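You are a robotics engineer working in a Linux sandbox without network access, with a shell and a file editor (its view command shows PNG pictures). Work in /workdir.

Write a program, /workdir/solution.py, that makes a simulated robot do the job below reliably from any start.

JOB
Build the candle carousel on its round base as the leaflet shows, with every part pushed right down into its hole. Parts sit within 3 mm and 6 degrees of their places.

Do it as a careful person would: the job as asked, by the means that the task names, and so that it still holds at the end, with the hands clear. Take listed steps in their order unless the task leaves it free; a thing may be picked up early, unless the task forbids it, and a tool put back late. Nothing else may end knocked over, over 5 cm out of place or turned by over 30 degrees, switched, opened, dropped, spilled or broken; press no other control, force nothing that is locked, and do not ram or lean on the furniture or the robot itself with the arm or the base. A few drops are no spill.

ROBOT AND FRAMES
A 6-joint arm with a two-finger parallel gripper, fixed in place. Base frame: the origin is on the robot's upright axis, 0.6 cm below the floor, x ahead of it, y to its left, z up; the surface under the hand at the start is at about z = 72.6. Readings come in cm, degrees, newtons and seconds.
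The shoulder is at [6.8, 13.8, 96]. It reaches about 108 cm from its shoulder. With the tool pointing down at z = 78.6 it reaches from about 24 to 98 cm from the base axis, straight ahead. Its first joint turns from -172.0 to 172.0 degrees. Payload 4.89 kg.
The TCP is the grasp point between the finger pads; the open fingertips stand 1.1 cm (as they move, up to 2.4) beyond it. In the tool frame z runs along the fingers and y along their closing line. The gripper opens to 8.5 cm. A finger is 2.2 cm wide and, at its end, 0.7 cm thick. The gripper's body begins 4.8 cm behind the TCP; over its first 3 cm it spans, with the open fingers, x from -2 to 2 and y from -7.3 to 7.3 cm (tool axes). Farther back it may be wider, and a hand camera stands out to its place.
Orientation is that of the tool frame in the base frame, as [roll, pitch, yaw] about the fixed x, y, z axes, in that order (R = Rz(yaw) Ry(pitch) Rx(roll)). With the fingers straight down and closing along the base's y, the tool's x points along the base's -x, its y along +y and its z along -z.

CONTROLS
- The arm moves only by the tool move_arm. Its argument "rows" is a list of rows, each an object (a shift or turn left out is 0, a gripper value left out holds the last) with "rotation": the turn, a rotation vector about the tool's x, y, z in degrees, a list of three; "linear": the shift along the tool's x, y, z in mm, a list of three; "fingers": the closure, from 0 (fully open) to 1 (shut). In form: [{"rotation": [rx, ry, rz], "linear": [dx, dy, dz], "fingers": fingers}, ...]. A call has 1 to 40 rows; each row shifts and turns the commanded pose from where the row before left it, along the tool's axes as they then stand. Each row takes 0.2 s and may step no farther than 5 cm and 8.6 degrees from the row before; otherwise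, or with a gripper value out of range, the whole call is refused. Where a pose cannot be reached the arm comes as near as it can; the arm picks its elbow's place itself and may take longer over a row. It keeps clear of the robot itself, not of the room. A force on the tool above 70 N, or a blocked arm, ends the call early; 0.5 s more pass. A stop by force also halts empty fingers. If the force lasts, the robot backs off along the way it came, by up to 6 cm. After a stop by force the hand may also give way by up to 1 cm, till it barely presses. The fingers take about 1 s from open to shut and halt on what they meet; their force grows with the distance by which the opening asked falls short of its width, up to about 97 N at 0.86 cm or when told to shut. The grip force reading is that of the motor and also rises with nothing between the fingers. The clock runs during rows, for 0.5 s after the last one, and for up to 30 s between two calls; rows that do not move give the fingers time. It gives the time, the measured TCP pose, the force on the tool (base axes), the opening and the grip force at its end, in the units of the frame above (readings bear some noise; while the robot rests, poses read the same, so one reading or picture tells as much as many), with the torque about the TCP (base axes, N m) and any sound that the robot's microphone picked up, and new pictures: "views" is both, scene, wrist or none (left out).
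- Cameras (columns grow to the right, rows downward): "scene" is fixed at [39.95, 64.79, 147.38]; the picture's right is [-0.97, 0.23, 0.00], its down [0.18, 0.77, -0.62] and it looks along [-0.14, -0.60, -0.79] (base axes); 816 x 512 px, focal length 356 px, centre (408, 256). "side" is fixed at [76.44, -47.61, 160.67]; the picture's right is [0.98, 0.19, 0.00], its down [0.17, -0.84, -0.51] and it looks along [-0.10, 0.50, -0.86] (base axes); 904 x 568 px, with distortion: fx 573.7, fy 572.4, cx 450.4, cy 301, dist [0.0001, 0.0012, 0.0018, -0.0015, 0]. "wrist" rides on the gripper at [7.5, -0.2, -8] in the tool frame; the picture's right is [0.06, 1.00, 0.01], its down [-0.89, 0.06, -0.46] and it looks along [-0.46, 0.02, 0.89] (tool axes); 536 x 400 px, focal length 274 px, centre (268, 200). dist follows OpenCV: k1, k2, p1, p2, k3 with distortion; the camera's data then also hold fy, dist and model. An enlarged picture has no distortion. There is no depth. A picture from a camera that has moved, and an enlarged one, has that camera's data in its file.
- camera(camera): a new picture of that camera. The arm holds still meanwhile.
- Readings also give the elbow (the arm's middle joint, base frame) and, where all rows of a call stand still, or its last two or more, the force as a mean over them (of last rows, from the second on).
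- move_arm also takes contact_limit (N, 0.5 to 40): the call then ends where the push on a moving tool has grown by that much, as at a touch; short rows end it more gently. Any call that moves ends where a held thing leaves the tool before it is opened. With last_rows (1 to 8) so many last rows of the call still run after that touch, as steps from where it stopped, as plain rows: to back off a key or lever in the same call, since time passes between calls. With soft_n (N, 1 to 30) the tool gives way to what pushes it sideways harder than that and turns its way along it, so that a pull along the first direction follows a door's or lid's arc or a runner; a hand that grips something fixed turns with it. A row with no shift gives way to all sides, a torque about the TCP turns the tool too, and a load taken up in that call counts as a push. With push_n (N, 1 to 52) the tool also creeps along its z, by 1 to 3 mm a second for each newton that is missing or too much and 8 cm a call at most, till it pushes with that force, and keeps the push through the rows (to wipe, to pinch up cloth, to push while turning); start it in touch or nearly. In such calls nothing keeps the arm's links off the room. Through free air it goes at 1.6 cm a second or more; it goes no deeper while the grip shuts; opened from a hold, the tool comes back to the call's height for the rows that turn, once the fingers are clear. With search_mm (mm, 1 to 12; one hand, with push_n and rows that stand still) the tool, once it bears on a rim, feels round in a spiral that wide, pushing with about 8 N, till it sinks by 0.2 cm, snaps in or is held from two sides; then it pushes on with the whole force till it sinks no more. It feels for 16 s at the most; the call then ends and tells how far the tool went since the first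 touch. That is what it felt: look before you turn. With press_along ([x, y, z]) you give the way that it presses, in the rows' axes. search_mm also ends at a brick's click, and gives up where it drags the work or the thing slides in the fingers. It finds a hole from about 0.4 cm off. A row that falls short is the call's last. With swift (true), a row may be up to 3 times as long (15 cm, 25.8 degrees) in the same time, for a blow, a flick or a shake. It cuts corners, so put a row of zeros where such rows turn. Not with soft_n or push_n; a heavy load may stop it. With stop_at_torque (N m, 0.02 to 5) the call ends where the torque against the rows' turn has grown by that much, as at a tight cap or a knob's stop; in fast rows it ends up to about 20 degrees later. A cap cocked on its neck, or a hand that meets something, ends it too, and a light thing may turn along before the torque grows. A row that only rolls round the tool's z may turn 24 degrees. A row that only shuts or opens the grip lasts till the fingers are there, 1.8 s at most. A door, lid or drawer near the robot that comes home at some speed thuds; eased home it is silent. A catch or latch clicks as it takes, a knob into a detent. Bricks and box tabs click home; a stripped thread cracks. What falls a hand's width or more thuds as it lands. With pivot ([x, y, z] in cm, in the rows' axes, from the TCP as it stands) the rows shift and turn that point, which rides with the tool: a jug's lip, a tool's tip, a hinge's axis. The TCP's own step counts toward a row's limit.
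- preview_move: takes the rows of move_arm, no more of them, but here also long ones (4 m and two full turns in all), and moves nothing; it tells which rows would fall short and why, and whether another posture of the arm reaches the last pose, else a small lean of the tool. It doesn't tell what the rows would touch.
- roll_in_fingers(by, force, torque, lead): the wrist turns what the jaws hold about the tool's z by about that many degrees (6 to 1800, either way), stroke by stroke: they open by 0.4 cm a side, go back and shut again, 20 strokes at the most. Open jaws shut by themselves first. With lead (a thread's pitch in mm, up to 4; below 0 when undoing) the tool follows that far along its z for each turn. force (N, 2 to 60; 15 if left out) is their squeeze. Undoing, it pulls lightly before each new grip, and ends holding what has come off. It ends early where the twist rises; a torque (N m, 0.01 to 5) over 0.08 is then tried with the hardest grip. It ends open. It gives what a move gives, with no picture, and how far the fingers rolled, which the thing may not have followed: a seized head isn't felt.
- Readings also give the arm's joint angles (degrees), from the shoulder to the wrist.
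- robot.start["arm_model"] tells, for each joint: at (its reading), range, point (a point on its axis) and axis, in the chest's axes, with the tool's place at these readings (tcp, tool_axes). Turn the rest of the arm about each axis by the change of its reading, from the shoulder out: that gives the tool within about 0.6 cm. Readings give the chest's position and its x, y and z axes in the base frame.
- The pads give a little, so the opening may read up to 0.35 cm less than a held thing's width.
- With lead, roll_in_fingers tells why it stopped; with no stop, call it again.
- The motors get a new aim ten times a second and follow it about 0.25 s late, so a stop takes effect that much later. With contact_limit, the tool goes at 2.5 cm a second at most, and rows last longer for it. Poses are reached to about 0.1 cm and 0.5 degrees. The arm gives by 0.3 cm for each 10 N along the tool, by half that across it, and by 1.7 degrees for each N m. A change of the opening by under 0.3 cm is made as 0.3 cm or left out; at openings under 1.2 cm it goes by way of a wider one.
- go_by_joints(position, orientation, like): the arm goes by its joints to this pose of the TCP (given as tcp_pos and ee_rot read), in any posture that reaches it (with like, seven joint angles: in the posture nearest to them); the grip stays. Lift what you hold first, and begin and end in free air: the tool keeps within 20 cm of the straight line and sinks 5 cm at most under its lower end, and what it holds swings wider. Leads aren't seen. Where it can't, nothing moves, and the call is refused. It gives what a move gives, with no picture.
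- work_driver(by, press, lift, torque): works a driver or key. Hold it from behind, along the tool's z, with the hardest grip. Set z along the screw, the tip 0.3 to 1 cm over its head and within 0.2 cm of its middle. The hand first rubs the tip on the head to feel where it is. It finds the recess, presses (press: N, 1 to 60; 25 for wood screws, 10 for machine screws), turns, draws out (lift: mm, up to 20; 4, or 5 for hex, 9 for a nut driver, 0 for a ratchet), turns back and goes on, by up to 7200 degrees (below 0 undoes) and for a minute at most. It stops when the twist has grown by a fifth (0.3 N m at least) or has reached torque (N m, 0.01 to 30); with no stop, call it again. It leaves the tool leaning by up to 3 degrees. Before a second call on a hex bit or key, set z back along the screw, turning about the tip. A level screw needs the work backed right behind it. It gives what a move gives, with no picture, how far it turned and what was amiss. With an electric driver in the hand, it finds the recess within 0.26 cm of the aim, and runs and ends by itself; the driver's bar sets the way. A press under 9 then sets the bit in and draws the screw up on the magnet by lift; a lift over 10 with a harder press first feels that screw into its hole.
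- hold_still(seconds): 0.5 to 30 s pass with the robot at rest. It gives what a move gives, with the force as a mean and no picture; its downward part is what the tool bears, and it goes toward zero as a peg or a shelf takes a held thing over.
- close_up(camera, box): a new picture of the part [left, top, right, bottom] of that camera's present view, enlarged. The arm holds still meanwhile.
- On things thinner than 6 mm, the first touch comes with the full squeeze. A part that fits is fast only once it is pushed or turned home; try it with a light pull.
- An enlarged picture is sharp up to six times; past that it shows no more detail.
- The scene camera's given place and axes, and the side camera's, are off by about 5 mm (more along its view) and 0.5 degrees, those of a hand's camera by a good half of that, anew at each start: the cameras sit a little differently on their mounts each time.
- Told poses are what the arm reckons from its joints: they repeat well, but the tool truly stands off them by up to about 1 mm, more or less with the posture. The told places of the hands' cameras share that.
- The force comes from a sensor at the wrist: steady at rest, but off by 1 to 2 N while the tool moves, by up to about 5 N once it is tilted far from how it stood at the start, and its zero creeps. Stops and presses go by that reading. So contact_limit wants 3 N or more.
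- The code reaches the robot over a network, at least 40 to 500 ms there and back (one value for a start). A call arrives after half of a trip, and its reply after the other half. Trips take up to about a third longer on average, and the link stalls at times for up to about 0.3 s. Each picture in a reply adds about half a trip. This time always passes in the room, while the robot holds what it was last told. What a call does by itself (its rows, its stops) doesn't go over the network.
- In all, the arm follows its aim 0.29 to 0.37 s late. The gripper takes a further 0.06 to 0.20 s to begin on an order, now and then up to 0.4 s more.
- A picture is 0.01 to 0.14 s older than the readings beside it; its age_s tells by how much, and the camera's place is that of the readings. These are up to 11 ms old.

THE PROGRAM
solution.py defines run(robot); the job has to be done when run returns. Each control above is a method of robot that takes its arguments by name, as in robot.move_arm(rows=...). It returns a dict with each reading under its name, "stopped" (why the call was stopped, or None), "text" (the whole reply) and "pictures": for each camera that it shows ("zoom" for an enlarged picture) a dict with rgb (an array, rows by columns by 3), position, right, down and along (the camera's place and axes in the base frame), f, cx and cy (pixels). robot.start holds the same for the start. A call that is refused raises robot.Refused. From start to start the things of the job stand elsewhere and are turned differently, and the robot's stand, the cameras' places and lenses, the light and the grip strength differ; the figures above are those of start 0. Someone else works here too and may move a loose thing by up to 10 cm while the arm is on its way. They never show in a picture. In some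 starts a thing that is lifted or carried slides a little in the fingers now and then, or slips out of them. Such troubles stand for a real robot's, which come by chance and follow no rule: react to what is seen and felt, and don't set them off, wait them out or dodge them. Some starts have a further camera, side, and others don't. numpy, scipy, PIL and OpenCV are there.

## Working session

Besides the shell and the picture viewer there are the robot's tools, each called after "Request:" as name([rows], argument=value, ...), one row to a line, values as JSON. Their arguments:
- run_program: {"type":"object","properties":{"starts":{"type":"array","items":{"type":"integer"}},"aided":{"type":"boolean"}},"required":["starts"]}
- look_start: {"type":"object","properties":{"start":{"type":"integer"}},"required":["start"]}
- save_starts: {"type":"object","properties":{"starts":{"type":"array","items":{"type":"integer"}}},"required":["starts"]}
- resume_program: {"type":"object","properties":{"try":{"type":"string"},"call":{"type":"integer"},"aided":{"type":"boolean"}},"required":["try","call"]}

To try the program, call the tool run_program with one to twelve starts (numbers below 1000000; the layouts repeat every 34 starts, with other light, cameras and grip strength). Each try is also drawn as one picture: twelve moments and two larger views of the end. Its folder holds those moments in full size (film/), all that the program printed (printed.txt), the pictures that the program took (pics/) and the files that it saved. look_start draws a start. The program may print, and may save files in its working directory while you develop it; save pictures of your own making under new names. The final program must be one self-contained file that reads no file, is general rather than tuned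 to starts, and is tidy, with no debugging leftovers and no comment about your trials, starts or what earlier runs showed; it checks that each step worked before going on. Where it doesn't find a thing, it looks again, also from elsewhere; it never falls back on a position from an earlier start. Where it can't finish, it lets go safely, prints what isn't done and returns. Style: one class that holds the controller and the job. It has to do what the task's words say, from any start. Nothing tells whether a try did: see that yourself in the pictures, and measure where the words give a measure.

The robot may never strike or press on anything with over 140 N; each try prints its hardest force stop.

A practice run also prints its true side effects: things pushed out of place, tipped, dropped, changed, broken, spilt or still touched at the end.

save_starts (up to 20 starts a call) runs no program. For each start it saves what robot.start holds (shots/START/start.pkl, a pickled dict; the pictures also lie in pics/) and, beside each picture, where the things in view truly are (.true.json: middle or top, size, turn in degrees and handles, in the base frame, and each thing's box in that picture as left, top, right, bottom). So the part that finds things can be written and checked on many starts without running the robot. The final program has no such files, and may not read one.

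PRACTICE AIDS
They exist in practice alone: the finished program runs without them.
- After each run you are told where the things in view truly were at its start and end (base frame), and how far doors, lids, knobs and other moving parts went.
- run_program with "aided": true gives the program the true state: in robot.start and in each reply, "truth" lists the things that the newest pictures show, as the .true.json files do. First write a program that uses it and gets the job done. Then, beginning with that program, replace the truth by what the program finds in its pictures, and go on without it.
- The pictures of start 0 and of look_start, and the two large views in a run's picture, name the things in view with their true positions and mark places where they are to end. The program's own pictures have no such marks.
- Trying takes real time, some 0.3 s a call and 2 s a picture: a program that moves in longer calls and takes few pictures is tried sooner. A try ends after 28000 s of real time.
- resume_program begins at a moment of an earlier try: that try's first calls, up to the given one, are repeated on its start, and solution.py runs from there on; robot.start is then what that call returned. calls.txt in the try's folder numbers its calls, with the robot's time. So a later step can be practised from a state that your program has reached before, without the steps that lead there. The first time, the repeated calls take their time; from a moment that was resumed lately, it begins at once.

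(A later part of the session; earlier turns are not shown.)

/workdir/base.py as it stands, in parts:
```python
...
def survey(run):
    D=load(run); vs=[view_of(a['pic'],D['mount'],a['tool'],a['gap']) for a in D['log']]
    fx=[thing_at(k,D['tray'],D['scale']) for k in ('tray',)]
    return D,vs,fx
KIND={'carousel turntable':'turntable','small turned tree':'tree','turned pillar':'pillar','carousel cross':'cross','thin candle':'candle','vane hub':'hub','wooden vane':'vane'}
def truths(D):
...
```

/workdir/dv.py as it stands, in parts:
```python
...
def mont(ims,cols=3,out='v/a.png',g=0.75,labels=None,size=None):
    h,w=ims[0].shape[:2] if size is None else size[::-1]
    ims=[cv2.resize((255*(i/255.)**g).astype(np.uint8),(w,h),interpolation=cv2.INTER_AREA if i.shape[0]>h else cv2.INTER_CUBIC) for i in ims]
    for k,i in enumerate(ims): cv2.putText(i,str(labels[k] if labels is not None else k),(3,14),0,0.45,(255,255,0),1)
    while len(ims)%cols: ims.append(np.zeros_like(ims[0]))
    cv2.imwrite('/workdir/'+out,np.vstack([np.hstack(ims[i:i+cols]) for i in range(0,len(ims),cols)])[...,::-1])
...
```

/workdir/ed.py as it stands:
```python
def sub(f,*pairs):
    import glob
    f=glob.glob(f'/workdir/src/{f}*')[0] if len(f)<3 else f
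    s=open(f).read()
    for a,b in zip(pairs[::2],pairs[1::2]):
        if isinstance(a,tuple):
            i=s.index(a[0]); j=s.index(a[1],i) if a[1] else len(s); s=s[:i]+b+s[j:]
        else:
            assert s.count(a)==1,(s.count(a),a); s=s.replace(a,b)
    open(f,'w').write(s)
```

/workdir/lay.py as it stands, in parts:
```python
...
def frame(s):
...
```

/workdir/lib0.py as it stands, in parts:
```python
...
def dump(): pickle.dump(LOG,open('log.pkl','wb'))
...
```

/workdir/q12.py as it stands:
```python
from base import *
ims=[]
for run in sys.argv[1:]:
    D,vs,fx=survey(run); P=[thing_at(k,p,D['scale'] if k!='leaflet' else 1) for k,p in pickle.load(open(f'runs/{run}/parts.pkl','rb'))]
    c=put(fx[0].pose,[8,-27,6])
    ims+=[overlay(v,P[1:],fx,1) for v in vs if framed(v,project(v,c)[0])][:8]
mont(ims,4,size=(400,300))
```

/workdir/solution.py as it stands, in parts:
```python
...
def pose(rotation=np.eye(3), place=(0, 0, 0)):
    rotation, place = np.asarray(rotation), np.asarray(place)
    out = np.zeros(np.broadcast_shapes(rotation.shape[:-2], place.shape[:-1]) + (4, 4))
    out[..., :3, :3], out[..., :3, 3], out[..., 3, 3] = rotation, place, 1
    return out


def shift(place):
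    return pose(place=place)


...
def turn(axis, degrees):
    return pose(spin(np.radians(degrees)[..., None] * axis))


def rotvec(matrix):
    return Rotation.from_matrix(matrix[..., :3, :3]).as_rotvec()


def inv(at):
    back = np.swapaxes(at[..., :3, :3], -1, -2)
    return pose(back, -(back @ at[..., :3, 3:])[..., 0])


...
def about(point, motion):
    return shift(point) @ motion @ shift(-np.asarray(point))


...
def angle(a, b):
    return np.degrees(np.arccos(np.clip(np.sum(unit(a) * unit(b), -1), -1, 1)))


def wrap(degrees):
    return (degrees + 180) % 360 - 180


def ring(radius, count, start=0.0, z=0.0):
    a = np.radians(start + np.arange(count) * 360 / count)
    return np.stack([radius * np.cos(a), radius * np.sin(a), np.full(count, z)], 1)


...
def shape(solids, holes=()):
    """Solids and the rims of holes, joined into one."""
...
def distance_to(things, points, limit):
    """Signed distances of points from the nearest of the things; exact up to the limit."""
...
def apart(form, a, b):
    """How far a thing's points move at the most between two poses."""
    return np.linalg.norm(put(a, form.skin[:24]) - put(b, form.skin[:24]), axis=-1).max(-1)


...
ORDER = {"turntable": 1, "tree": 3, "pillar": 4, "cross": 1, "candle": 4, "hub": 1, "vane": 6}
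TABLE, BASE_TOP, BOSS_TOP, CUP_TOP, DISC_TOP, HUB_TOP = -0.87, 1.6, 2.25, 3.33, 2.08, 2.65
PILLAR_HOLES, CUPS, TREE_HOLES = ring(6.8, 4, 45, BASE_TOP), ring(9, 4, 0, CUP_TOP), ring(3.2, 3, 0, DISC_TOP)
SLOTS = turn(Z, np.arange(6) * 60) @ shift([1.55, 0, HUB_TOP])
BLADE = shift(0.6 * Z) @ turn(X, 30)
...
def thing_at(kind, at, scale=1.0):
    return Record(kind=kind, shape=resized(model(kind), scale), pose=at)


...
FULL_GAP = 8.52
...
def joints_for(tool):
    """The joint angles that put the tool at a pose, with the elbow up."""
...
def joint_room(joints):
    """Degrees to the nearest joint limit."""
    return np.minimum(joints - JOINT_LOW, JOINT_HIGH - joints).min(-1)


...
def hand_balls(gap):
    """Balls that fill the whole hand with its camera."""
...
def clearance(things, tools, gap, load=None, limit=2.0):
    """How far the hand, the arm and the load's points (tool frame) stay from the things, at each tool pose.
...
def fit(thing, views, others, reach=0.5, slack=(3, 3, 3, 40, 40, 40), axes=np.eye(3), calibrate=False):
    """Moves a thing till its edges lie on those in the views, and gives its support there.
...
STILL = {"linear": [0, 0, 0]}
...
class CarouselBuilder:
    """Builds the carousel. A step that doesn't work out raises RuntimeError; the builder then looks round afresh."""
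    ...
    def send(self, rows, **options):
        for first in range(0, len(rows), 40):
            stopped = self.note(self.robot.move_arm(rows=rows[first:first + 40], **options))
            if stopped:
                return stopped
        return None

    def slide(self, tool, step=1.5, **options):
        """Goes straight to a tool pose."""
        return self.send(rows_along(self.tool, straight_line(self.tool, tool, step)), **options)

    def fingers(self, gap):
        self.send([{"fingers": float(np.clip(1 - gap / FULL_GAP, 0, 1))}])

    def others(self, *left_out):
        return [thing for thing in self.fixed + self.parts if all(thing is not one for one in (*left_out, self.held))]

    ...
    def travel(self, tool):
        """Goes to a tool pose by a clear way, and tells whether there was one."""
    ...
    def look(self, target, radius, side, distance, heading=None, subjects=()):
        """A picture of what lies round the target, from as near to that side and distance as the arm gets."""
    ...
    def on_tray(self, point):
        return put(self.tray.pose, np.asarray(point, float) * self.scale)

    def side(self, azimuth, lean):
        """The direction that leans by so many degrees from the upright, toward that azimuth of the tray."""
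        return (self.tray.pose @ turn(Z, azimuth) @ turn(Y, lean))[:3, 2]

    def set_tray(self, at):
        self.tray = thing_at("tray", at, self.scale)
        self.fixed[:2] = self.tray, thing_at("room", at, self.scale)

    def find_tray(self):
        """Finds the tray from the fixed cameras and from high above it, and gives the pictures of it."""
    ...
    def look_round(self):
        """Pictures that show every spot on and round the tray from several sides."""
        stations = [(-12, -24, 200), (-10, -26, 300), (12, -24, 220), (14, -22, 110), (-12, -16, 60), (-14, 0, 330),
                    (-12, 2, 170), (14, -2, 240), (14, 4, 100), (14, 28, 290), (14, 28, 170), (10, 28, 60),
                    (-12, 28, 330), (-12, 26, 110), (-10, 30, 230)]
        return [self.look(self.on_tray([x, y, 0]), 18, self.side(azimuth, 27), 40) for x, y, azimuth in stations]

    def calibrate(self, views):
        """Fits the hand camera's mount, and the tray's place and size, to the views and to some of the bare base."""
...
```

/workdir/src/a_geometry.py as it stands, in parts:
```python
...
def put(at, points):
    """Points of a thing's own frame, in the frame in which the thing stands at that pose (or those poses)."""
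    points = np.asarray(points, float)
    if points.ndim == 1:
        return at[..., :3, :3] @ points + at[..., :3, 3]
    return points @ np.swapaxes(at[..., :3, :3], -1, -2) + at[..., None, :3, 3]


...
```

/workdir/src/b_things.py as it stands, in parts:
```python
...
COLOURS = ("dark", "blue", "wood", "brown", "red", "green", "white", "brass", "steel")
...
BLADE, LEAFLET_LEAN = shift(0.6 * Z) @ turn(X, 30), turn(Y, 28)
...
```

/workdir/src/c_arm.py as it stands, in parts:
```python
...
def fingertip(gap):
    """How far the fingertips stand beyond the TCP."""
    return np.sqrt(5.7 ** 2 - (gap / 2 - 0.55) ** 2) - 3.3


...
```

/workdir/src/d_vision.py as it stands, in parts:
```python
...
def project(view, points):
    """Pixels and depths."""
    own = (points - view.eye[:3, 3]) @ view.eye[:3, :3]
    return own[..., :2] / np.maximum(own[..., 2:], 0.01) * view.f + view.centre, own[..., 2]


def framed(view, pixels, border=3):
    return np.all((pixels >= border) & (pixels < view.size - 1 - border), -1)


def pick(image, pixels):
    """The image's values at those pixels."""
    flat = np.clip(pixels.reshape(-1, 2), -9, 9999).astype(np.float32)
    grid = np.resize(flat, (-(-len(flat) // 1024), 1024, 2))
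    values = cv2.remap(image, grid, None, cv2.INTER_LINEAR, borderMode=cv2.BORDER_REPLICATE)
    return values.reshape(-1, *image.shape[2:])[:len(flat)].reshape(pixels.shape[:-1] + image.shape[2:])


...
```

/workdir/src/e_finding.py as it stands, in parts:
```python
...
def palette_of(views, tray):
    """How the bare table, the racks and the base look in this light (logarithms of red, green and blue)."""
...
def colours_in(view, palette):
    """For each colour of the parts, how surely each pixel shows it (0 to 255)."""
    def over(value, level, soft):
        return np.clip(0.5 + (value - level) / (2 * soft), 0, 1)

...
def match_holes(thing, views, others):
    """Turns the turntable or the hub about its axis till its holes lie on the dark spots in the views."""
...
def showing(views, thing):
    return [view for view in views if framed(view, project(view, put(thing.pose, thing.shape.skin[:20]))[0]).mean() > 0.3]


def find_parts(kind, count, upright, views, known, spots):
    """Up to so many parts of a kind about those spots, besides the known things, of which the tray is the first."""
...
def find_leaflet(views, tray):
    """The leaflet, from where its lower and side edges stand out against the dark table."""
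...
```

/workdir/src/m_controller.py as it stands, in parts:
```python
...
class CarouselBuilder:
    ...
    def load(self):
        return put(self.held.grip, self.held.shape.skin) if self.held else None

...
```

View /workdir/v/a.png

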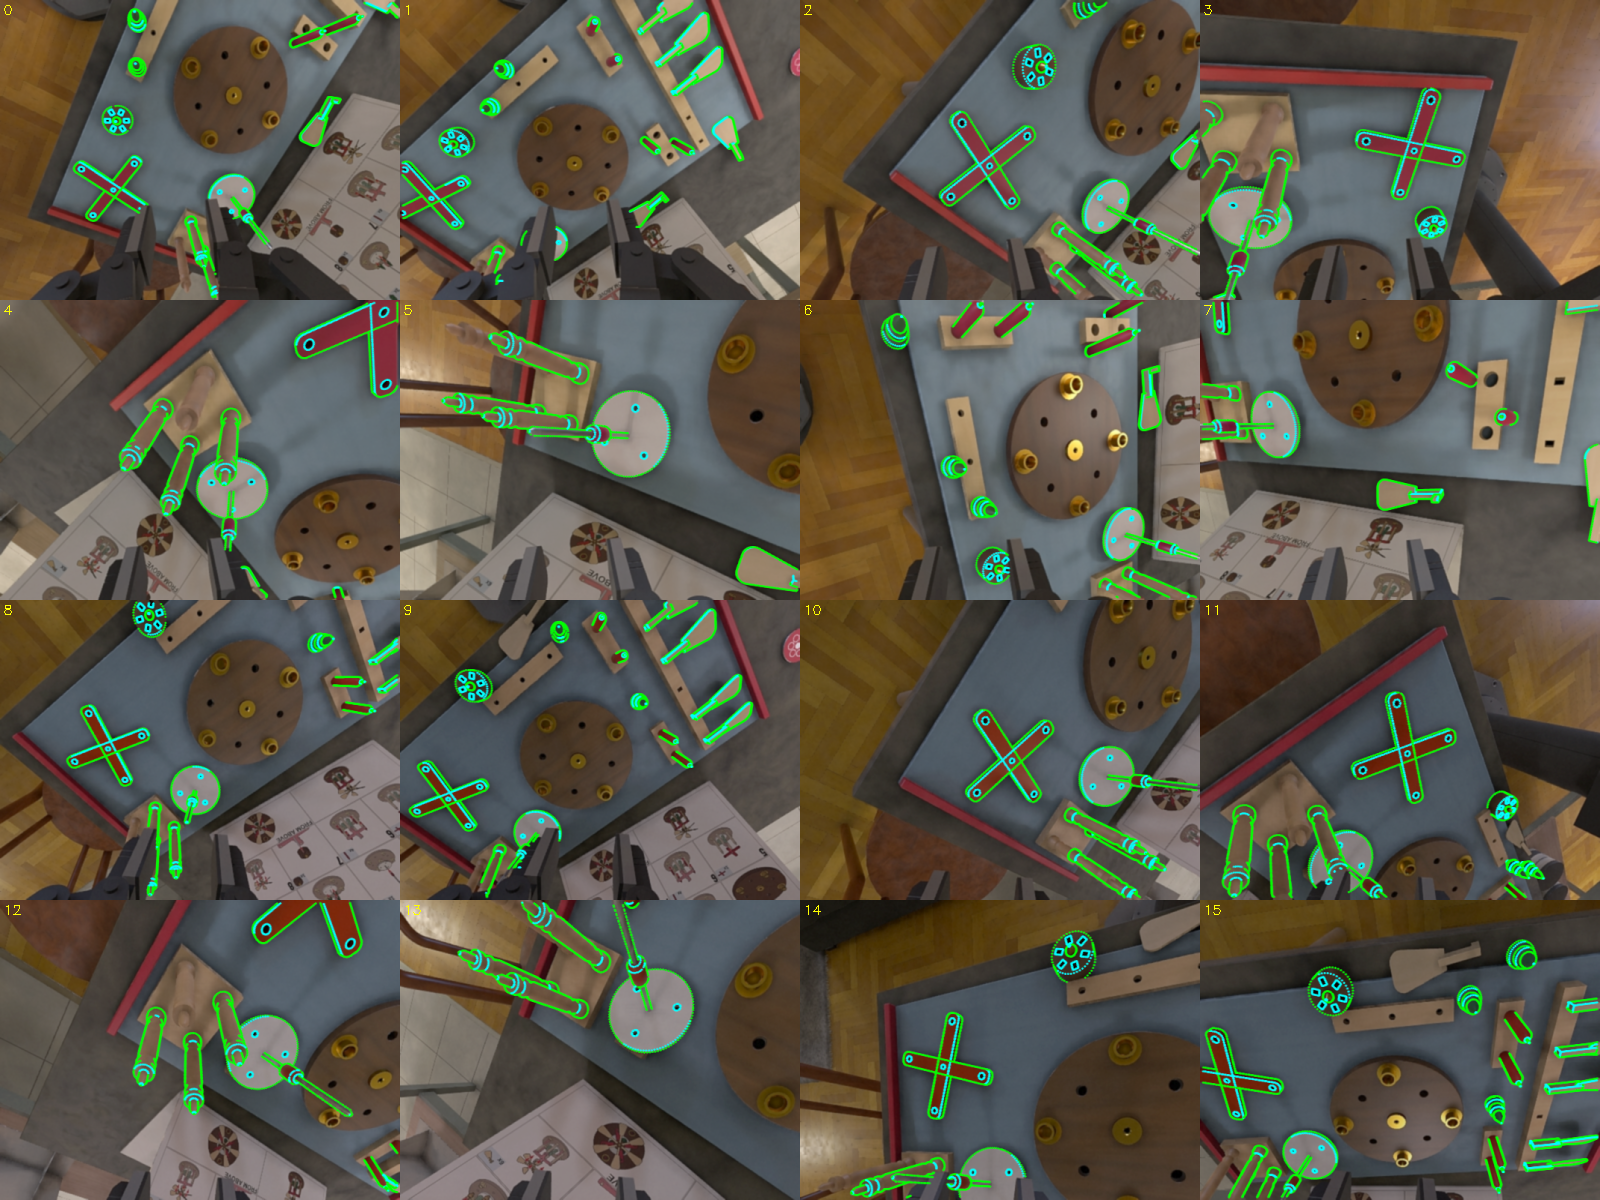

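```bash
cd /workdir && cat > q13.py <<'E'
from base import *
D,vs,fx=survey('012_start28'); pal=palette_of(vs,fx[0]); print(pal.wood-pal.table,pal.brown-pal.table)
c=put(fx[0].pose,[-21.5,3,0.3]); ims=[]
for i,v in enumerate(vs):
    q=project(v,c)[0]
    if framed(v,q):
        cm=colours_in(v,pal); print(i,q.round(),np.log(pick(v.image,q)+4)-pal.table,{COLOURS[k]:int(pick(m,q)) for k,m in cm.items()})
        f=lambda im:cv2.getRectSubPix(im,(120,120),tuple(q))
        ims.append(np.vstack([f(v.image.astype(np.uint8)),f(np.dstack([cm[2],cm[2],cm[6]]))]))
mont(ims,9,size=(160,320))
E
python3 q13.py
```

```text
[0.869 0.739 0.584] [ 0.15  -0.036 -0.249]
1 [145.  63.] [0.665 0.62  0.545] {'red': 0, 'green': 0, 'wood': 189, 'brown': 12, 'white': 206}
3 [417. 305.] [0.641 0.589 0.492] {'red': 0, 'green': 0, 'wood': 220, 'brown': 23, 'white': 161}
6 [470.  45.] [0.698 0.668 0.639] {'red': 0, 'green': 0, 'wood': 115, 'brown': 0, 'white': 255}
7 [326. 150.] [0.898 0.871 0.902] {'red': 0, 'green': 0, 'wood': 103, 'brown': 0, 'white': 255}
8 [267.  96.] [0.629 0.572 0.471] {'red': 0, 'green': 0, 'wood': 228, 'brown': 32, 'white': 146}
15 [138. 284.] [0.78  0.731 0.675] {'red': 0, 'green': 0, 'wood': 212, 'brown': 4, 'white': 230}
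20 [414. 368.] [0.966 1.028 1.262] {'red': 0, 'green': 0, 'wood': 0, 'brown': 0, 'white': 74}
```

View /workdir/v/a.png

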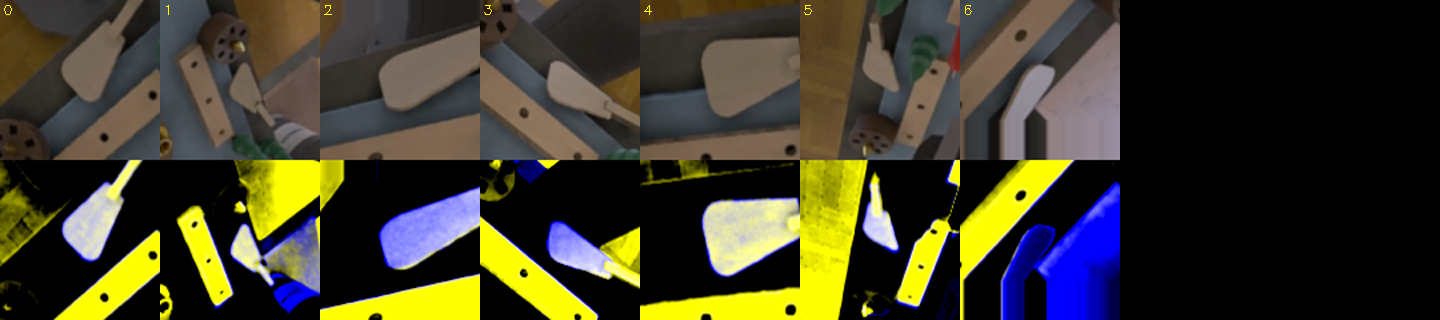

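```bash
cd /workdir && cat > e1.py <<'E'
from ed import sub
sub('e','''    maps = {"red": red,''','''    plain = over(r - b, -0.27, 0.06) * (1 - over(r - b, 0.17, 0.08))
    maps = {"red": red,''','"wood": warm * over(light, brown.mean() - 0.1, 0.25),','"wood": np.maximum(warm * over(light, brown.mean() - 0.1, 0.25), 0.85 * plain * over(light, 0.5, 0.12)),',
'"white": over(light, 0.35, 0.15) * over(r - b, -0.27, 0.06) * (1 - over(r - b, 0.17, 0.08))}','"white": plain * over(light, 0.35, 0.15)}',
'"wood": ("wood", "brown", "brass", "red"),','"wood": ("wood", "brown", "brass", "red", "white"),')
E
python3 e1.py && (python3 q8.py 0 012_start{2,6,7,13,15} & python3 q8.py 0 012_start{17,22,26,28,31}; wait) | sed 's/ca[0-9]* //g'; python3 q12.py 012_start6 >/dev/null;  python3 - <<'E'
from base import *
ims=[]
for run,ids in (('009_start0',(19,21,23,25)),('010_start0',(28,))):
    D=load(run); print(type(D),len(D))
    for i in ids:
        a=D[i]; print(i,list(a.keys()) if isinstance(a,dict) else type(a))
E
```

```text
012_start17 20 61s worst 0.09  cr72 tr56 tr53 hu64 tu71/104 tr53/69 va77/31 va74/3 va73/3 va71/3 va70/11 va71/46 pi59 pi62 pi49 pi54
012_start2 19 66s worst 0.14  BAD pillar 5.5 tu81 cr75 tr57 tr53 tr50 hu71 va74/3 va74/3 va77/3 va71/163 va78/3 va77/29 pi65 pi50 pi51
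012_start22 20 47s worst 0.15  tu75 cr67 tr49 tr43 tr44 hu61 va73/31 va74/3 va71/32 va69/3 va68/3 va69/6 pi55 pi54 pi49 pi48
012_start6 20 56s worst 0.23  tu74 cr67 tr48 tr40 tr40 hu48/11 va72/3 va72/31 va70/3 va67/3 va69/3 va66/3 pi48 pi58 pi49 pi45
012_start7 20 39s worst 0.14  tu81 cr76 tr55 tr55 tr53 hu70 va76/3 va74/3 va75/3 va71/3 va79/36 va80/36 pi61 pi59 pi54 pi57
012_start26 19 78s worst 0.17  BAD pillar 5.3 cr72 tr51 tr48 tr49 hu63 tu78 va78/30 va71/3 va73/3 va75/3 va76/29 va69/3 pi57 pi52 pi45
012_start13 20 44s worst 0.15  tu73 cr73 tr56 tr45 tr44 hu66 va76/3 va76/3 va72/3 va73/3 va74/54 va79/32 pi62 pi58 pi58 pi51
012_start15 20 47s worst 0.17  tu76 cr70 tr49 tr49 tr45 hu63 va74/31 va73/3 va76/33 va76/31 va72/50 va71/37 pi55 pi56 pi48 pi54
012_start28 19 67s worst 0.14  BAD pillar 5.5 cr76 tr62 tr54 tr52 hu65 va75/3 va74/3 va74/3 va73/3 va70/3 tu76/15 va67/9 pi60 pi56 pi52
012_start31 19 54s worst 0.22  BAD pillar 5.5 tu76 cr69 tr55 tr47 hu66 tr47/114 va75/29 va74/3 va71/3 va70/3 va73/30 va70/32 pi50 pi45 pi47
<class 'list'> 30
19 ['tag', 'pic', 'camera', 'truth', 'last']
21 ['tag', 'pic', 'camera', 'truth', 'last']
23 ['tag', 'pic', 'camera', 'truth', 'last']
25 ['tag', 'pic', 'camera', 'truth', 'last']
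<class 'list'> 36
28 ['tag', 'pic', 'camera', 'truth', 'last']
```

```bash
cd /workdir && python3 - <<'E'
from base import *
ims=[]
for run,ids in (('009_start0',(18,19,21,23,25)),('010_start0',(28,))):
    D=load(run)
    for i in ids: ims.append(D[i]['pic']['rgb']); print(i,D[i]['tag'],D[i]['pic']['f'])
mont(ims,3,size=(536,400))
print([(g,round(fingertip(g),2)) for g in (0,.6,.8,1.4,1.8,2.6,3.6,4.7,6,8.5)])
E
```

```text
18 tree90 3440.6
19 treew 607.1
21 pillarw 389.4
23 candlew 617.6
25 hubw 606.9
28 vanew 494.4
[(0, np.float64(2.37)), (0.6, np.float64(2.39)), (0.8, np.float64(2.4)), (1.4, np.float64(2.4)), (1.8, np.float64(2.39)), (2.6, np.float64(2.35)), (3.6, np.float64(2.26)), (4.7, np.float64(2.11)), (6, np.float64(1.85)), (8.5, np.float64(1.04))]
```

View /workdir/v/a.png

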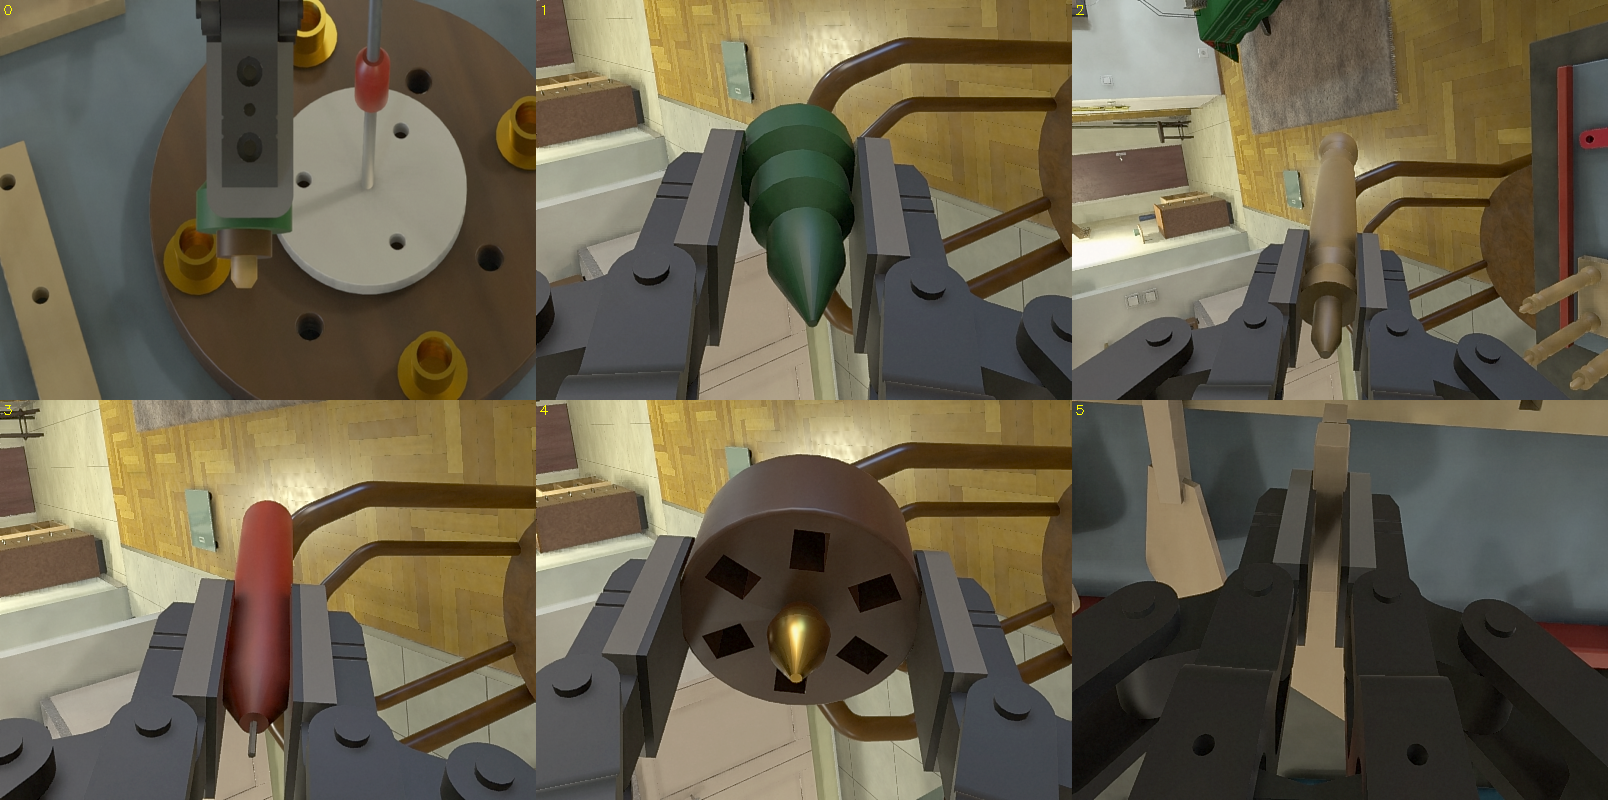

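```bash
cd /workdir && cat > src/g_grips.py <<'E'


# ---------------------------------------------------------------- choosing grips

PLAY, BACK_OFF = 1.0, 6.0


def symmetries(kind):
    count = {"turntable": 3, "cross": 4, "hub": 6, "vane": 1}.get(kind, 24)
    return turn(Z, np.arange(count) * 360 / count)


@lru_cache(None)
def grips(kind, scale):
    """The ways to hold a part, best first: the tool's pose in the part's frame, the width held and a cost."""
    holds, best_lean, depths, azimuths = {
        "turntable": ([(0, 9.9, 1.6, 0), (0, 17.5, 0.59, 1.5), (0, 14, 0.59, 1.5)], 30, (1.5,), range(0, 120, 15)),
        "tree": ([(0, 1.75, 2.6, 0)], -20, (0.7, 0.45, 0.25), (0,)),
        "pillar": ([(0, 10, 1.8, 0), (0, 12.9, 1.8, 0.3), (0, 7.5, 1.8, 0.5)], 20, (1.7, 1.1, 0.6), (0,)),
        "cross": ([(2.8, 0.5, 2.18, 0), (3.6, 0.5, 2.18, 0.2), (5, 0.5, 2.18, 1)], 0, (0.3, 0.15), (0,)),
        "candle": ([(0, 5.8, 1.4, 0), (0, 4.5, 1.4, 0.3)], 10, (1.3, 0.8, 0.4), (0,)),
        "hub": ([(0, 1.4, 4.72, 0)], 0, (0.9, 0.5, 0.1), range(0, 60, 15)),
        "vane": ([(1.3, 0.6, 0.79, 0), (1.85, 0.6, 0.79, 0.3), (0.8, 0.6, 0.79, 0.5)], 0, (0.6, 0.35, 0.1), (0,))}[kind]
    part, found = [thing_at(kind, np.eye(4), scale)], []
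    rolls = (0, 180) if kind in ("cross", "vane") else (0,)
    for (x, z, width, cost), lean, depth, roll in product(holds, range(-180, 180, 10), depths, rolls):
        width *= scale
        tool = (shift(np.array([x, 0, z]) * scale) @ turn(Y, 180 + lean) @ turn(Z, roll)
                @ shift((depth - fingertip(width)) * Z))
        balls = hand_balls(round(width + 0.7, 1))
        centres = put(tool @ shift(-np.arange(0, BACK_OFF)[:, None] * Z), balls[:, :3])
        if np.min(distance_to(part, centres, 5.0) - balls[:, 3]) > 0.22:
            cost += abs(wrap(lean - best_lean)) / 30 + 2 * (1 - depth / depths[0]) + roll / 90
            found += [Record(tool=turn(Z, azimuth) @ tool, width=width, cost=cost) for azimuth in azimuths]
    return sorted(found, key=lambda grip: grip.cost)


def access(things, tools, width, rise):
    """What it costs to take or leave a part at each tool pose; infinite where the hand can't.

    The open hand comes and goes along its fingers, and the hand with the part along the upright.
    """
    room = np.full(len(tools), 0.8)
    steps = [(0, 0), (0.01, 0), (2, 0), (4, 0), (BACK_OFF, 0), (0, rise / 2), (0, rise)]
    for back, up in steps:
        moved = shift(up * Z) @ tools @ shift(-back * Z)
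        room[joint_room(joints_for(moved)) < 5] = 0
        left = room > 0.08
        if not left.any():
            break
        room[left] = np.minimum(room[left], clearance(things, moved[left], width + PLAY * (back > 0), limit=0.8))
    cost = (0.3 / np.maximum(room, 0.01) - 0.375 + (angle(tools[:, :3, 2], -Z) / 50) ** 2
            + np.maximum(20 - joint_room(joints_for(tools)), 0) / 15)
    return np.where(room > 0.08, cost, np.inf)


def resting_places(part, things, tray):
    """Poses in which a part can be laid on the free places of the tray, and what each costs."""
    cells = np.stack(np.meshgrid(np.arange(-20, 17.0), np.arange(-34, 35.0), [0.7]), -1)[:, :, 0] * tray.shape.scale
    free = distance_to(things, put(tray.pose, cells), 1.0) > 0.6
    room, spots = ndimage.distance_transform_edt(np.pad(free, 1))[1:-1, 1:-1], []
    for _ in range(2):
        spots.append((cells.reshape(-1, 3)[room.argmax()] * [1, 1, 0], max(part.shape.radius + 2 - room.max(), 0)))
        room[np.linalg.norm(cells - spots[-1][0], axis=2) < 12] = 0
    lies = [(pose(part.pose[:3, :3]), 0)]
    if part.kind == "vane":
        lies = [(turn(Y, pitch) @ turn(X, -30), pitch / 8) for pitch in (12, 24, 36, 48, 60)]
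    elif part.kind in ("cross", "hub"):
        lies = [(np.eye(4), 0), (turn(X, 180), 8)]
    else:
        lies = [(turn(Y, 104 if part.kind in ("turntable", "tree") else 90) @ turn(Z, roll), 0) for roll in (0, 180)]
    poses, costs = [], []
    for (spot, crowding), (lie, cost), yaw in product(spots, lies, range(0, 360, 30)):
        points = put(lie, part.shape.skin)
        middle = np.r_[(points.min(0) + points.max(0))[:2] / 2, points[:, 2].min() - 0.1]
        poses.append(tray.pose @ shift(spot) @ turn(Z, yaw) @ shift(-middle) @ lie)
        costs.append(crowding + cost)
    return np.array(poses), np.array(costs)
E
cat > e1.py <<'E'
from ed import sub
sub('g','''    lies = [(pose(part.pose[:3, :3]), 0)]
''','')
sub('b','''BLADE, LEAFLET_LEAN''','''SEATS = {"turntable": Record(holder="tray", at=shift((BOSS_TOP - 1.32) * Z) @ turn(Z, np.arange(4) * 90), depth=1.32),
         "tree": Record(holder="turntable", at=shift(TREE_HOLES - 0.7 * Z), depth=0.7),
         "pillar": Record(holder="tray", at=shift(PILLAR_HOLES - 1.3 * Z), depth=1.3),
         "cross": Record(holder="tray", at=shift([14.6 * Z]) @ turn(Z, 45), depth=6.35),
         "candle": Record(holder="tray", at=shift(CUPS - 1.5 * Z), depth=1.5),
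         "hub": Record(holder="turntable", at=shift([18.4 * Z]), depth=1.6),
         "vane": Record(holder="hub", at=SLOTS, depth=1.3)}
BLADE, LEAFLET_LEAN''','pose=at)','pose=at, seat=None)')
sub('m','''        return [self.look(self.on_tray([x, y, 0]), 18, self.side(azimuth, 27), 40) for x, y, azimuth in stations]
''','''        return ([self.look(self.on_tray([8, -27, 7]), 15, self.side(azimuth, 40), 36) for azimuth in (235, 275, 315)]
                + [self.look(self.on_tray([x, y, 0]), 18, self.side(azimuth, 27), 40) for x, y, azimuth in stations])
''')
E
python3 e1.py; cat > src/n_job.py <<'E'

    def search(self, views, centre=None):
        """Finds the parts that aren't accounted for, all over the table or near a place."""
        spots = put(self.tray.pose, np.mgrid[-27:32:0.6, -41:45:0.6, -0.6:9:0.6].reshape(3, -1).T)
        if centre is not None:
            spots = spots[np.linalg.norm(spots - centre, axis=1) < 16]
        kinds, found = ("turntable", "candle", "cross", "tree", "hub", "vane"), []
        for upright, kind in [*product((True, False), kinds), (True, "pillar"), (False, "pillar")]:
            missing = ORDER[kind] - sum(part.kind == kind for part in self.parts + found)
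            found += find_parts(kind, missing, upright, views, self.others() + found, spots)
        self.parts += found
        for part in found:
            match_holes(part, views, self.others(part))
            fit(part, showing(views, part), self.others(part), 0.3)

    def survey(self):
        views = self.calibrate(self.find_tray() + self.look_round())
        self.palette = palette_of(views, self.tray)
        for view in views:
            view.colours = colours_in(view, self.palette)
        leaflet = find_leaflet(views, self.tray)
        self.fixed[2:] = [leaflet]
        self.search(views)

    def glance(self, *things, margin=1.0):
        """An enlarged picture of the things from where the hand stands."""
        points = np.vstack([put(thing.pose, thing.shape.skin) for thing in things])
        return self.picture((points[:, None] + ring(margin, 4)).reshape(-1, 3))

    def measure_grip(self, view):
        """Finds how the held part sits in the fingers."""
        part, axes, trials = self.held, self.tool[:3, :3], []
        pads = put(self.tool, (fingertip(self.gap) - 0.7) * Z)
        for sag, tip in product((0, 0.5, -0.5, 1.1), (0, -10, 10)):
            trial = thing_at(part.kind, shift(-sag * Z) @ about(pads, turn(axes[:, 1], tip)) @ part.pose, self.scale)
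            support = fit(trial, [view], self.others(), 0.4, (0.5, 0.1, 0.5, 2, 8, 2), axes).support
            trials.append((support - 0.02 * apart(part.shape, trial.pose, part.pose), trial.pose))
        support, at = max(trials, key=lambda trial: trial[0])
        LOG("grip", view, [thing_at(part.kind, at, self.scale)], support=support, move=axes.T @ (put(at @ inv(part.pose), pads) - pads), turn=np.degrees(axes.T @ rotvec(at @ inv(part.pose))))
        if support < 0.25:
            raise RuntimeError(f"the {part.kind} isn't seen in the fingers")
        part.pose, part.grip = at, inv(self.tool) @ at

    # ------------------------------------------------------------ handling parts

    def holder(self, kind):
        """The thing that takes parts of that kind."""
        return next(thing for thing in [self.tray] + self.seated() if thing.kind == SEATS[kind].holder)

    def seated(self, kind=None):
        return [part for part in self.parts if part.seat is not None and kind in (None, part.kind)]

    def free_seats(self, kind):
        """Every pose that a further part of that kind may take, in its holder's frame."""
        seats = pose(SEATS[kind].at[:, :3, :3], SEATS[kind].at[:, :3, 3] * self.scale)
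        for part in self.seated(kind):
            seats = seats[np.linalg.norm(seats[:, :3, 3] - part.seat[:3, 3], axis=1) > 0.5]
        return (seats[:, None] @ symmetries(kind)).reshape(-1, 4, 4)

    def choose(self, parts, goals, goal_costs=0.0):
        """The best way to take one of the parts so that it can be brought to one of the goals, if there is one."""
        kind, best = parts[0].kind, Record(cost=np.inf, part=None)
        for grip in grips(kind, self.scale):
            if grip.cost >= best.cost:
                break
            leaving = None
            for part in parts:
                tools = part.pose @ symmetries(kind) @ grip.tool
                costs = grip.cost + access(self.others(part), tools, grip.width, 3.0) + self.whims(len(tools))
                if costs.min() < best.cost and leaving is None:
                    leaving = np.min(goal_costs + access(self.others(part), goals @ grip.tool, grip.width,
                                                         SEATS[kind].depth + 2))
                if costs.min() < best.cost and costs.min() + leaving < best.cost:
                    best = Record(cost=costs.min() + leaving, part=part, tool=tools[costs.argmin()], width=grip.width)
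        return best if best.part else None

    def whims(self, count):
        """Random costs that grow with the failures in a row, so that a choice that failed isn't repeated."""
        return self.chance.random(count) * self.failures

    def settle(self, tool):
        """Brings the tool to a pose close by as exactly as it goes."""
        for _ in range(4):
            if np.linalg.norm(self.tool[:2, 3] - tool[:2, 3]) < 0.03 and np.abs(inv(tool) @ self.tool - np.eye(4))[:3, :3].max() < 0.004 and abs(self.tool[2, 3] - tool[2, 3]) < 0.1:
                break
            if self.slide(tool, 0.5, contact_limit=8):
                raise RuntimeError("the hand met something")

    def take(self, plan):
        part, grip = plan.part, inv(plan.tool) @ plan.part.pose
        self.fingers(plan.width + PLAY)
        if not self.travel(plan.tool @ shift(-BACK_OFF * Z)):
            raise RuntimeError(f"there is no clear way to the {part.kind}")
        before = part.pose
        view = self.glance(part, margin=1.5)
        result = fit(part, [view], self.others(part), 0.4, (0.3, 0.3, 0, 0, 0, 2))
        LOG("before", view, [part], support=result.support, move=part.pose[:3, 3] - before[:3, 3], tilt=angle(plan.tool[:3, 2], -Z), cost=plan.cost, grip=grip[:3, 3], axis=grip[:3, 2])
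        if result.support < 0.3:
            raise RuntimeError(f"the {part.kind} isn't where it was")
        tool = part.pose @ inv(grip)
        if self.slide(tool @ shift(-1.5 * Z), 0.5, contact_limit=5) or self.slide(tool, 0.3, contact_limit=5):
            raise RuntimeError(f"the hand met something on its way to the {part.kind}")
        LOG("at", error=(inv(tool) @ self.tool)[:3, 3], gap=self.gap)
        gaps = np.linspace(plan.width + PLAY, plan.width - SQUEEZE, 5)[1:]
        self.send([{**STILL, "fingers": float(np.clip(1 - gap / FULL_GAP, 0, 1))} for gap in gaps] + [STILL] * 3)
        LOG("shut", gap=self.gap, width=plan.width, force=self.force)
        if not -0.4 < self.gap - plan.width < 0.3:
            raise RuntimeError(f"the fingers didn't get the {part.kind}")
        self.held, part.grip, part.width = part, inv(self.tool) @ part.pose, plan.width
        if self.slide(shift(3.0 * Z) @ self.tool, 0.4):
            raise RuntimeError(f"the {part.kind} didn't come up")
        self.measure_grip(self.glance(part))

    def carry(self, goals, rise, costs=0.0):
        """Brings the held part to so high above the best of the goals, and tells which that is."""
        tools = goals @ inv(self.held.grip)
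        costs = (costs + access(self.others(), shift(0.15 * Z) @ tools, self.held.width, rise) + self.whims(len(tools))
                 + np.abs(joints_for(tools) - joints_for(self.tool)).max(1) / 300)
        for index in np.argsort(costs)[:6]:
            if np.isfinite(costs[index]) and self.travel(shift(rise * Z) @ tools[index]):
                return index
        raise RuntimeError(f"there is no clear way for the {self.held.kind}")

    def sight(self, part, seat):
        """A picture of a part at or over its seat, and its holder as that picture shows it."""
        holder = self.holder(part.kind)
        near = put(holder.pose, holder.shape.points)
        near = near[np.linalg.norm((near - part.pose[:3, 3])[:, :2], axis=1) < 8]
        near = near[near[:, 2] < part.pose[2, 3] + 3]
        view = self.picture(np.vstack([near, put(part.pose, part.shape.skin)]))
        seen = thing_at(holder.kind, holder.pose, self.scale) if holder is self.tray else holder
        before = holder.pose
        slack = (0.2, 0.2, 0.1, 0, 0, 0.3) if holder is self.tray else (0.2, 0.2, 0.1, 0.2, 0.2, 10)
        result = fit(seen, [view], self.others(holder, part) + [part], 0.4, slack)
        LOG("holder", view, [seen, part], support=result.support, move=seen.pose[:3, 3] - before[:3, 3], turn=np.degrees(rotvec(seen.pose @ inv(before))))
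        return view, seen

    def insert(self):
        part = self.held
        seats, depth = self.free_seats(part.kind), SEATS[part.kind].depth * self.scale
        seat = seats[self.carry(self.holder(part.kind).pose @ seats, depth + 2)]
        self.measure_grip(self.glance(part))
        self.settle(shift((depth + 0.6) * Z) @ self.holder(part.kind).pose @ seat @ inv(part.grip))
        for attempt in range(4):
            view, holder = self.sight(part, seat)
            self.measure_grip(view)
            home = holder.pose @ seat @ inv(part.grip)
            self.settle(shift((depth + 0.3) * Z) @ home)
            zero = self.force
            stopped = self.slide(shift(-0.1 * Z) @ home, 0.2, contact_limit=5)
            LOG("down", stopped=bool(stopped), off=self.tool[:3, 3] - home[:3, 3], force=self.force - zero)
            if self.tool[2, 3] - home[2, 3] < min(depth, 1.7) - 0.35:
                break
            self.slide(shift((depth + 0.6) * Z) @ home, 0.4)
        else:
            raise RuntimeError(f"the {part.kind} doesn't find its hole")
        for push in (5, 10, 20):
            stopped = self.send([STILL] * 6, push_n=push, press_along=(-self.tool[2, :3]).tolist())
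            LOG("push", stopped=stopped, off=self.tool[:3, 3] - home[:3, 3], force=self.force - zero)
        self.slide(shift((self.force - zero)[2] * 0.04 * Z) @ self.tool, 0.3)
        LOG("eased", off=self.tool[:3, 3] - home[:3, 3], force=self.force - zero)
        self.release()
        part.pose = holder.pose @ seat
        view, holder = self.sight(part, seat)
        part.pose = holder.pose @ seat
        result = fit(part, [view], self.others(part), 0.4, (0.2, 0.2, 0.5, 2, 2, 2))
        off = inv(holder.pose @ seat) @ part.pose
        LOG("seated", view, [part], support=result.support, off=off[:3, 3], turn=np.degrees(rotvec(off)))
        part.seat = seat

    def release(self):
        width, self.held = self.held.width, None
        self.fingers(width + PLAY)
        self.slide(self.tool @ shift(-BACK_OFF * Z), 0.6)

    def add(self, kind):
        loose = [part for part in self.parts if part.kind == kind and part.seat is None]
        plan = self.choose(loose, self.holder(kind).pose @ self.free_seats(kind))
        if not plan:
            raise RuntimeError(f"no {kind} can be taken")
        self.take(plan)
        self.insert()

    def build(self):
        if not self.parts:
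            self.survey()
        for kind, count in ORDER.items():
            while len(self.seated(kind)) < count:
                MARK(self, kind)
                self.add(kind)
E
python3 - <<'E'
from ed import sub
sub('m','''            raise RuntimeError("the tray doesn't look as it should")
''','''            raise RuntimeError("the tray doesn't look as it should")
        return views
''','SURFACE = 73.0','SURFACE, SQUEEZE = 73.0, 0.7','''        self.mount, self.scale = np.eye(4), 1.0
''','''        self.mount, self.scale, self.failures, self.chance = np.eye(4), 1.0, 0, np.random.default_rng(0)
''')
E
cat > dev_run.py <<'E'


# ---- development harness
import pickle, time, os, traceback
DBG = 0
RESUME = None
_S = Record(calls=0, n=0, truth=None, t0=time.time(), out=open('log.txt', 'w'), b=None, shots=[])
np.set_printoptions(suppress=True, linewidth=200, precision=2)
def _fmt(v):
    if isinstance(v, np.ndarray): return '[' + ' '.join('%.2f' % x for x in v.ravel()) + ']'
    return '%.2f' % v if isinstance(v, (float, np.floating)) else str(v)
def _th(t): return dict(kind=t.kind, pose=t.pose, scale=t.shape.scale, seat=t.seat)
def LOG(tag, view=None, things=(), **k):
    _S.n += 1
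    print(f'{_S.n} c{_S.calls} {tag}', *[f'{a}={_fmt(v)}' for a, v in k.items()], file=_S.out, flush=True)
    if view is not None:
        pickle.dump(dict(tag=tag, shot=view.shot, things=[_th(t) for t in things], all=[_th(t) for t in _S.b.fixed + _S.b.parts], k=k), open(f'ev{_S.n}.pkl', 'wb'))
def MARK(b, kind):
    print(f'== {kind} {len(b.seated(kind))} call {_S.calls} parts {len(b.parts)} real {time.time()-_S.t0:.0f} cpu {time.process_time():.0f}', file=_S.out, flush=True)
    pickle.dump(dict(fixed=[_th(t) for t in b.fixed], parts=[_th(t) for t in b.parts], mount=b.mount, scale=b.scale, palette=b.palette and vars(b.palette)), open(f'state{_S.calls}.pkl', 'wb'))
def run(robot):
    class R:
        def __getattr__(s, n):
            f = getattr(robot, n)
            if n in ('start', 'Refused'): return f
            def g(**k):
                _S.calls += 1
                r = f(**k); _S.last = r
                if n == 'preview_move':
                    if 'every row' not in r['text']: LOG('PREVIEW', text=r['text'][:200])
                else:
                    extra = {a: v for a, v in r.items() if 'sound' in a or 'hear' in a}
                    if r.get('stopped') and 'contact_limit' not in k or extra: LOG('NOTE', stopped=r.get('stopped'), **extra)
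                return r
            return g
    class B(CarouselBuilder):
        def picture(s, points=None):
            v = super().picture(points); p = dict(list(_S.last['pictures'].values())[0]); v.shot = len(_S.shots); _S.shots.append(0)
            p['rgb'] = cv2.imencode('.png', np.asarray(p['rgb'], np.uint8))[1]
            pickle.dump(dict(pic=p, tool=s.tool, gap=s.gap, mount=s.mount, truth=_S.last.get('truth'), call=_S.calls), open(f'shot{v.shot}.pkl', 'wb'))
            return v
    b = _S.b = B(R())
    if RESUME:
        D = pickle.loads(RESUME)
        def mk(d):
            t = thing_at(d['kind'], d['pose'], d['scale']); t.seat = d['seat']; return t
        b.fixed, b.parts = [mk(d) for d in D['fixed']], [mk(d) for d in D['parts']]
        b.tray, b.mount, b.scale, b.palette = b.fixed[0], D['mount'], D['scale'], Record(**D['palette'])
    try:
        b.build()
    except Exception:
        print(traceback.format_exc()[-600:]); print(traceback.format_exc(), file=_S.out, flush=True)
    MARK(b, None)
E
cat > mk.sh <<'E'
#!/bin/bash
# mk.sh [state file]
cd /workdir; cat src/[a-y]_*.py dev_run.py > solution.py
if [ -n "$1" ]; then python3 -c "print('RESUME =',repr(open('$1','rb').read()))" >> solution.py; fi
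E
chmod +x mk.sh; ./mk.sh; cat >> base.py <<'E'
LOG=MARK=lambda *a,**k:None
def offline(run):
    D,vs,fx=survey(run); b=CarouselBuilder.__new__(CarouselBuilder); b.scale=D['scale']; b.fixed=[]; b.set_tray(D['tray']); b.held=None; b.failures=0; b.chance=np.random.default_rng(0)
    P=[thing_at(k,p,D['scale'] if k!='leaflet' else 1) for k,p in pickle.load(open(f'runs/{run}/parts.pkl','rb'))]
    b.fixed.append(P[0]); b.parts=P[1:]; return b
E
cat > q14.py <<'E'
from base import *
for run in sys.argv[1:]:
    b=offline(run); line=run+' '; t0=time.time()
    for kind in ORDER:
        line+=' | '+kind[:4]
        while True:
            loose=[p for p in b.parts if p.kind==kind and p.seat is None]
            if not loose: break
            seats=b.free_seats(kind); goals=b.holder(kind).pose@seats
            plan=b.choose(loose,goals)
            if not plan:
                for p in loose:
                    plan=b.choose([p],*resting_places(p,b.others(p),b.tray)); line+=' NONE(t%d'%angle(p.pose[:3,2],Z)+(' aside %.1f)'%plan.cost if plan else ' STUCK)')
                break
            g=inv(plan.tool)@plan.part.pose
            c=access(b.others(plan.part),goals@inv(g),plan.width,3); i=c.argmin()
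            line+=' %.1f/%d/%d'%(plan.cost,angle(plan.tool[:3,2],-Z),np.degrees(np.arctan2(g[0,2],-g[2,2])).round())
            plan.part.seat=seats[i]; plan.part.pose=goals[i]
    print(line,'%.0fs'%(time.time()-t0),flush=True)
E
(python3 q14.py 012_start{2,6,7,13,15} & python3 q14.py 012_start{17,22,26,28,31}; wait)
```

```text
Traceback (most recent call last):
  File "/workdir/q14.py", line 1, in <module>
    from base import *
  File "/workdir/base.py", line 2, in <module>
    for f in sorted(glob.glob('/workdir/src/[a-y]_*.py')): exec(compile(open(f).read(),f,'exec'))
                                                                ~~~~~~~^^^^^^^^^^^^^^^^^^^^^^^^^
  File "/workdir/src/n_job.py", line 2
    def search(self, views, centre=None):
IndentationError: unexpected indent
Traceback (most recent call last):
  File "/workdir/q14.py", line 1, in <module>
    from base import *
  File "/workdir/base.py", line 2, in <module>
    for f in sorted(glob.glob('/workdir/src/[a-y]_*.py')): exec(compile(open(f).read(),f,'exec'))
                                                                ~~~~~~~^^^^^^^^^^^^^^^^^^^^^^^^^
  File "/workdir/src/n_job.py", line 2
    def search(self, views, centre=None):
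IndentationError: unexpected indent
```

```bash
cd /workdir && python3 - <<'E'
from ed import sub
sub('base.py',"for f in sorted(glob.glob('/workdir/src/[a-y]_*.py')): exec(compile(open(f).read(),f,'exec'))","_src=''.join(open(f).read() for f in sorted(glob.glob('/workdir/src/[a-y]_*.py'))); open('/tmp/all.py','w').write(_src); exec(compile(_src,'/tmp/all.py','exec'))")
E
export OMP_NUM_THREADS=1 OPENBLAS_NUM_THREADS=1; (python3 q14.py 012_start{2,6,7,13,15} & python3 q14.py 012_start{17,22,26,28,31}; wait)
```

```text
012_start2  | turn 0.7/29/30 | tree 2.0/19/-20 2.1/20/-20 3.0/20/-20 | pill 0.3/19/20 0.3/19/20 0.3/19/20 | cros 1.0/0/0 | cand 0.3/9/10 0.3/9/10 0.3/9/10 0.3/9/10 | hub 0.3/0/0 | vane 2.2/3/0 2.2/3/0 2.3/3/0 2.8/13/10 5.0/33/-20 NONE(t163 STUCK) 7s
012_start6  | turn 0.7/29/30 | tree 1.9/19/-20 2.4/19/-20 3.3/20/-20 | pill 0.3/19/20 0.3/20/20 0.3/19/20 0.3/19/20 | cros 1.4/0/0 | cand 0.4/0/0 0.4/0/0 0.4/0/0 0.5/0/0 | hub 0.5/2/10 | vane 2.2/3/0 2.2/3/0 2.2/3/0 2.4/13/10 2.4/13/10 7.8/48/-30 8s
012_start7  | turn 0.7/29/30 | tree 1.8/20/-20 2.5/19/-20 2.6/20/-20 | pill 0.3/19/20 0.3/19/20 0.3/19/20 0.3/19/20 | cros 1.2/0/0 | cand 0.4/0/0 0.4/0/0 0.4/0/0 0.6/19/20 | hub 0.4/0/0 | vane 2.2/3/0 2.2/3/0 2.3/3/0 2.5/13/10 2.5/36/0 3.9/37/30 9s
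012_start13  | turn 0.7/29/30 | tree 2.2/20/-20 2.3/19/-20 2.7/19/-20 | pill 0.3/19/20 0.3/19/20 0.3/19/20 0.3/19/20 | cros 1.6/0/0 | cand 0.4/0/0 0.4/0/0 0.4/0/0 0.6/19/20 | hub 0.5/0/0 | vane 2.2/3/0 2.2/3/0 2.2/3/0 2.4/13/10 3.7/30/-10 NONE(t54 STUCK) 7s
012_start15  | turn 0.7/29/30 | tree 2.0/20/-20 2.2/20/-20 2.9/19/-20 | pill 0.3/19/20 0.3/19/20 0.3/19/20 0.3/19/20 | cros 1.3/0/0 | cand 0.4/0/0 0.4/0/0 0.4/0/0 0.6/0/0 | hub 0.5/0/0 | vane 2.2/3/0 5.9/49/30 NONE(t33 aside 9.5) NONE(t31 STUCK) NONE(t50 STUCK) NONE(t37 STUCK) 9sTraceback (most recent call last):
  File "/workdir/q14.py", line 9, in <module>
    seats=b.free_seats(kind); goals=b.holder(kind).pose@seats
                                    ~~~~~~~~^^^^^^
  File "/tmp/all.py", line 1183, in holder
    return next(thing for thing in [self.tray] + self.seated() if thing.kind == SEATS[kind].holder)
StopIteration
```

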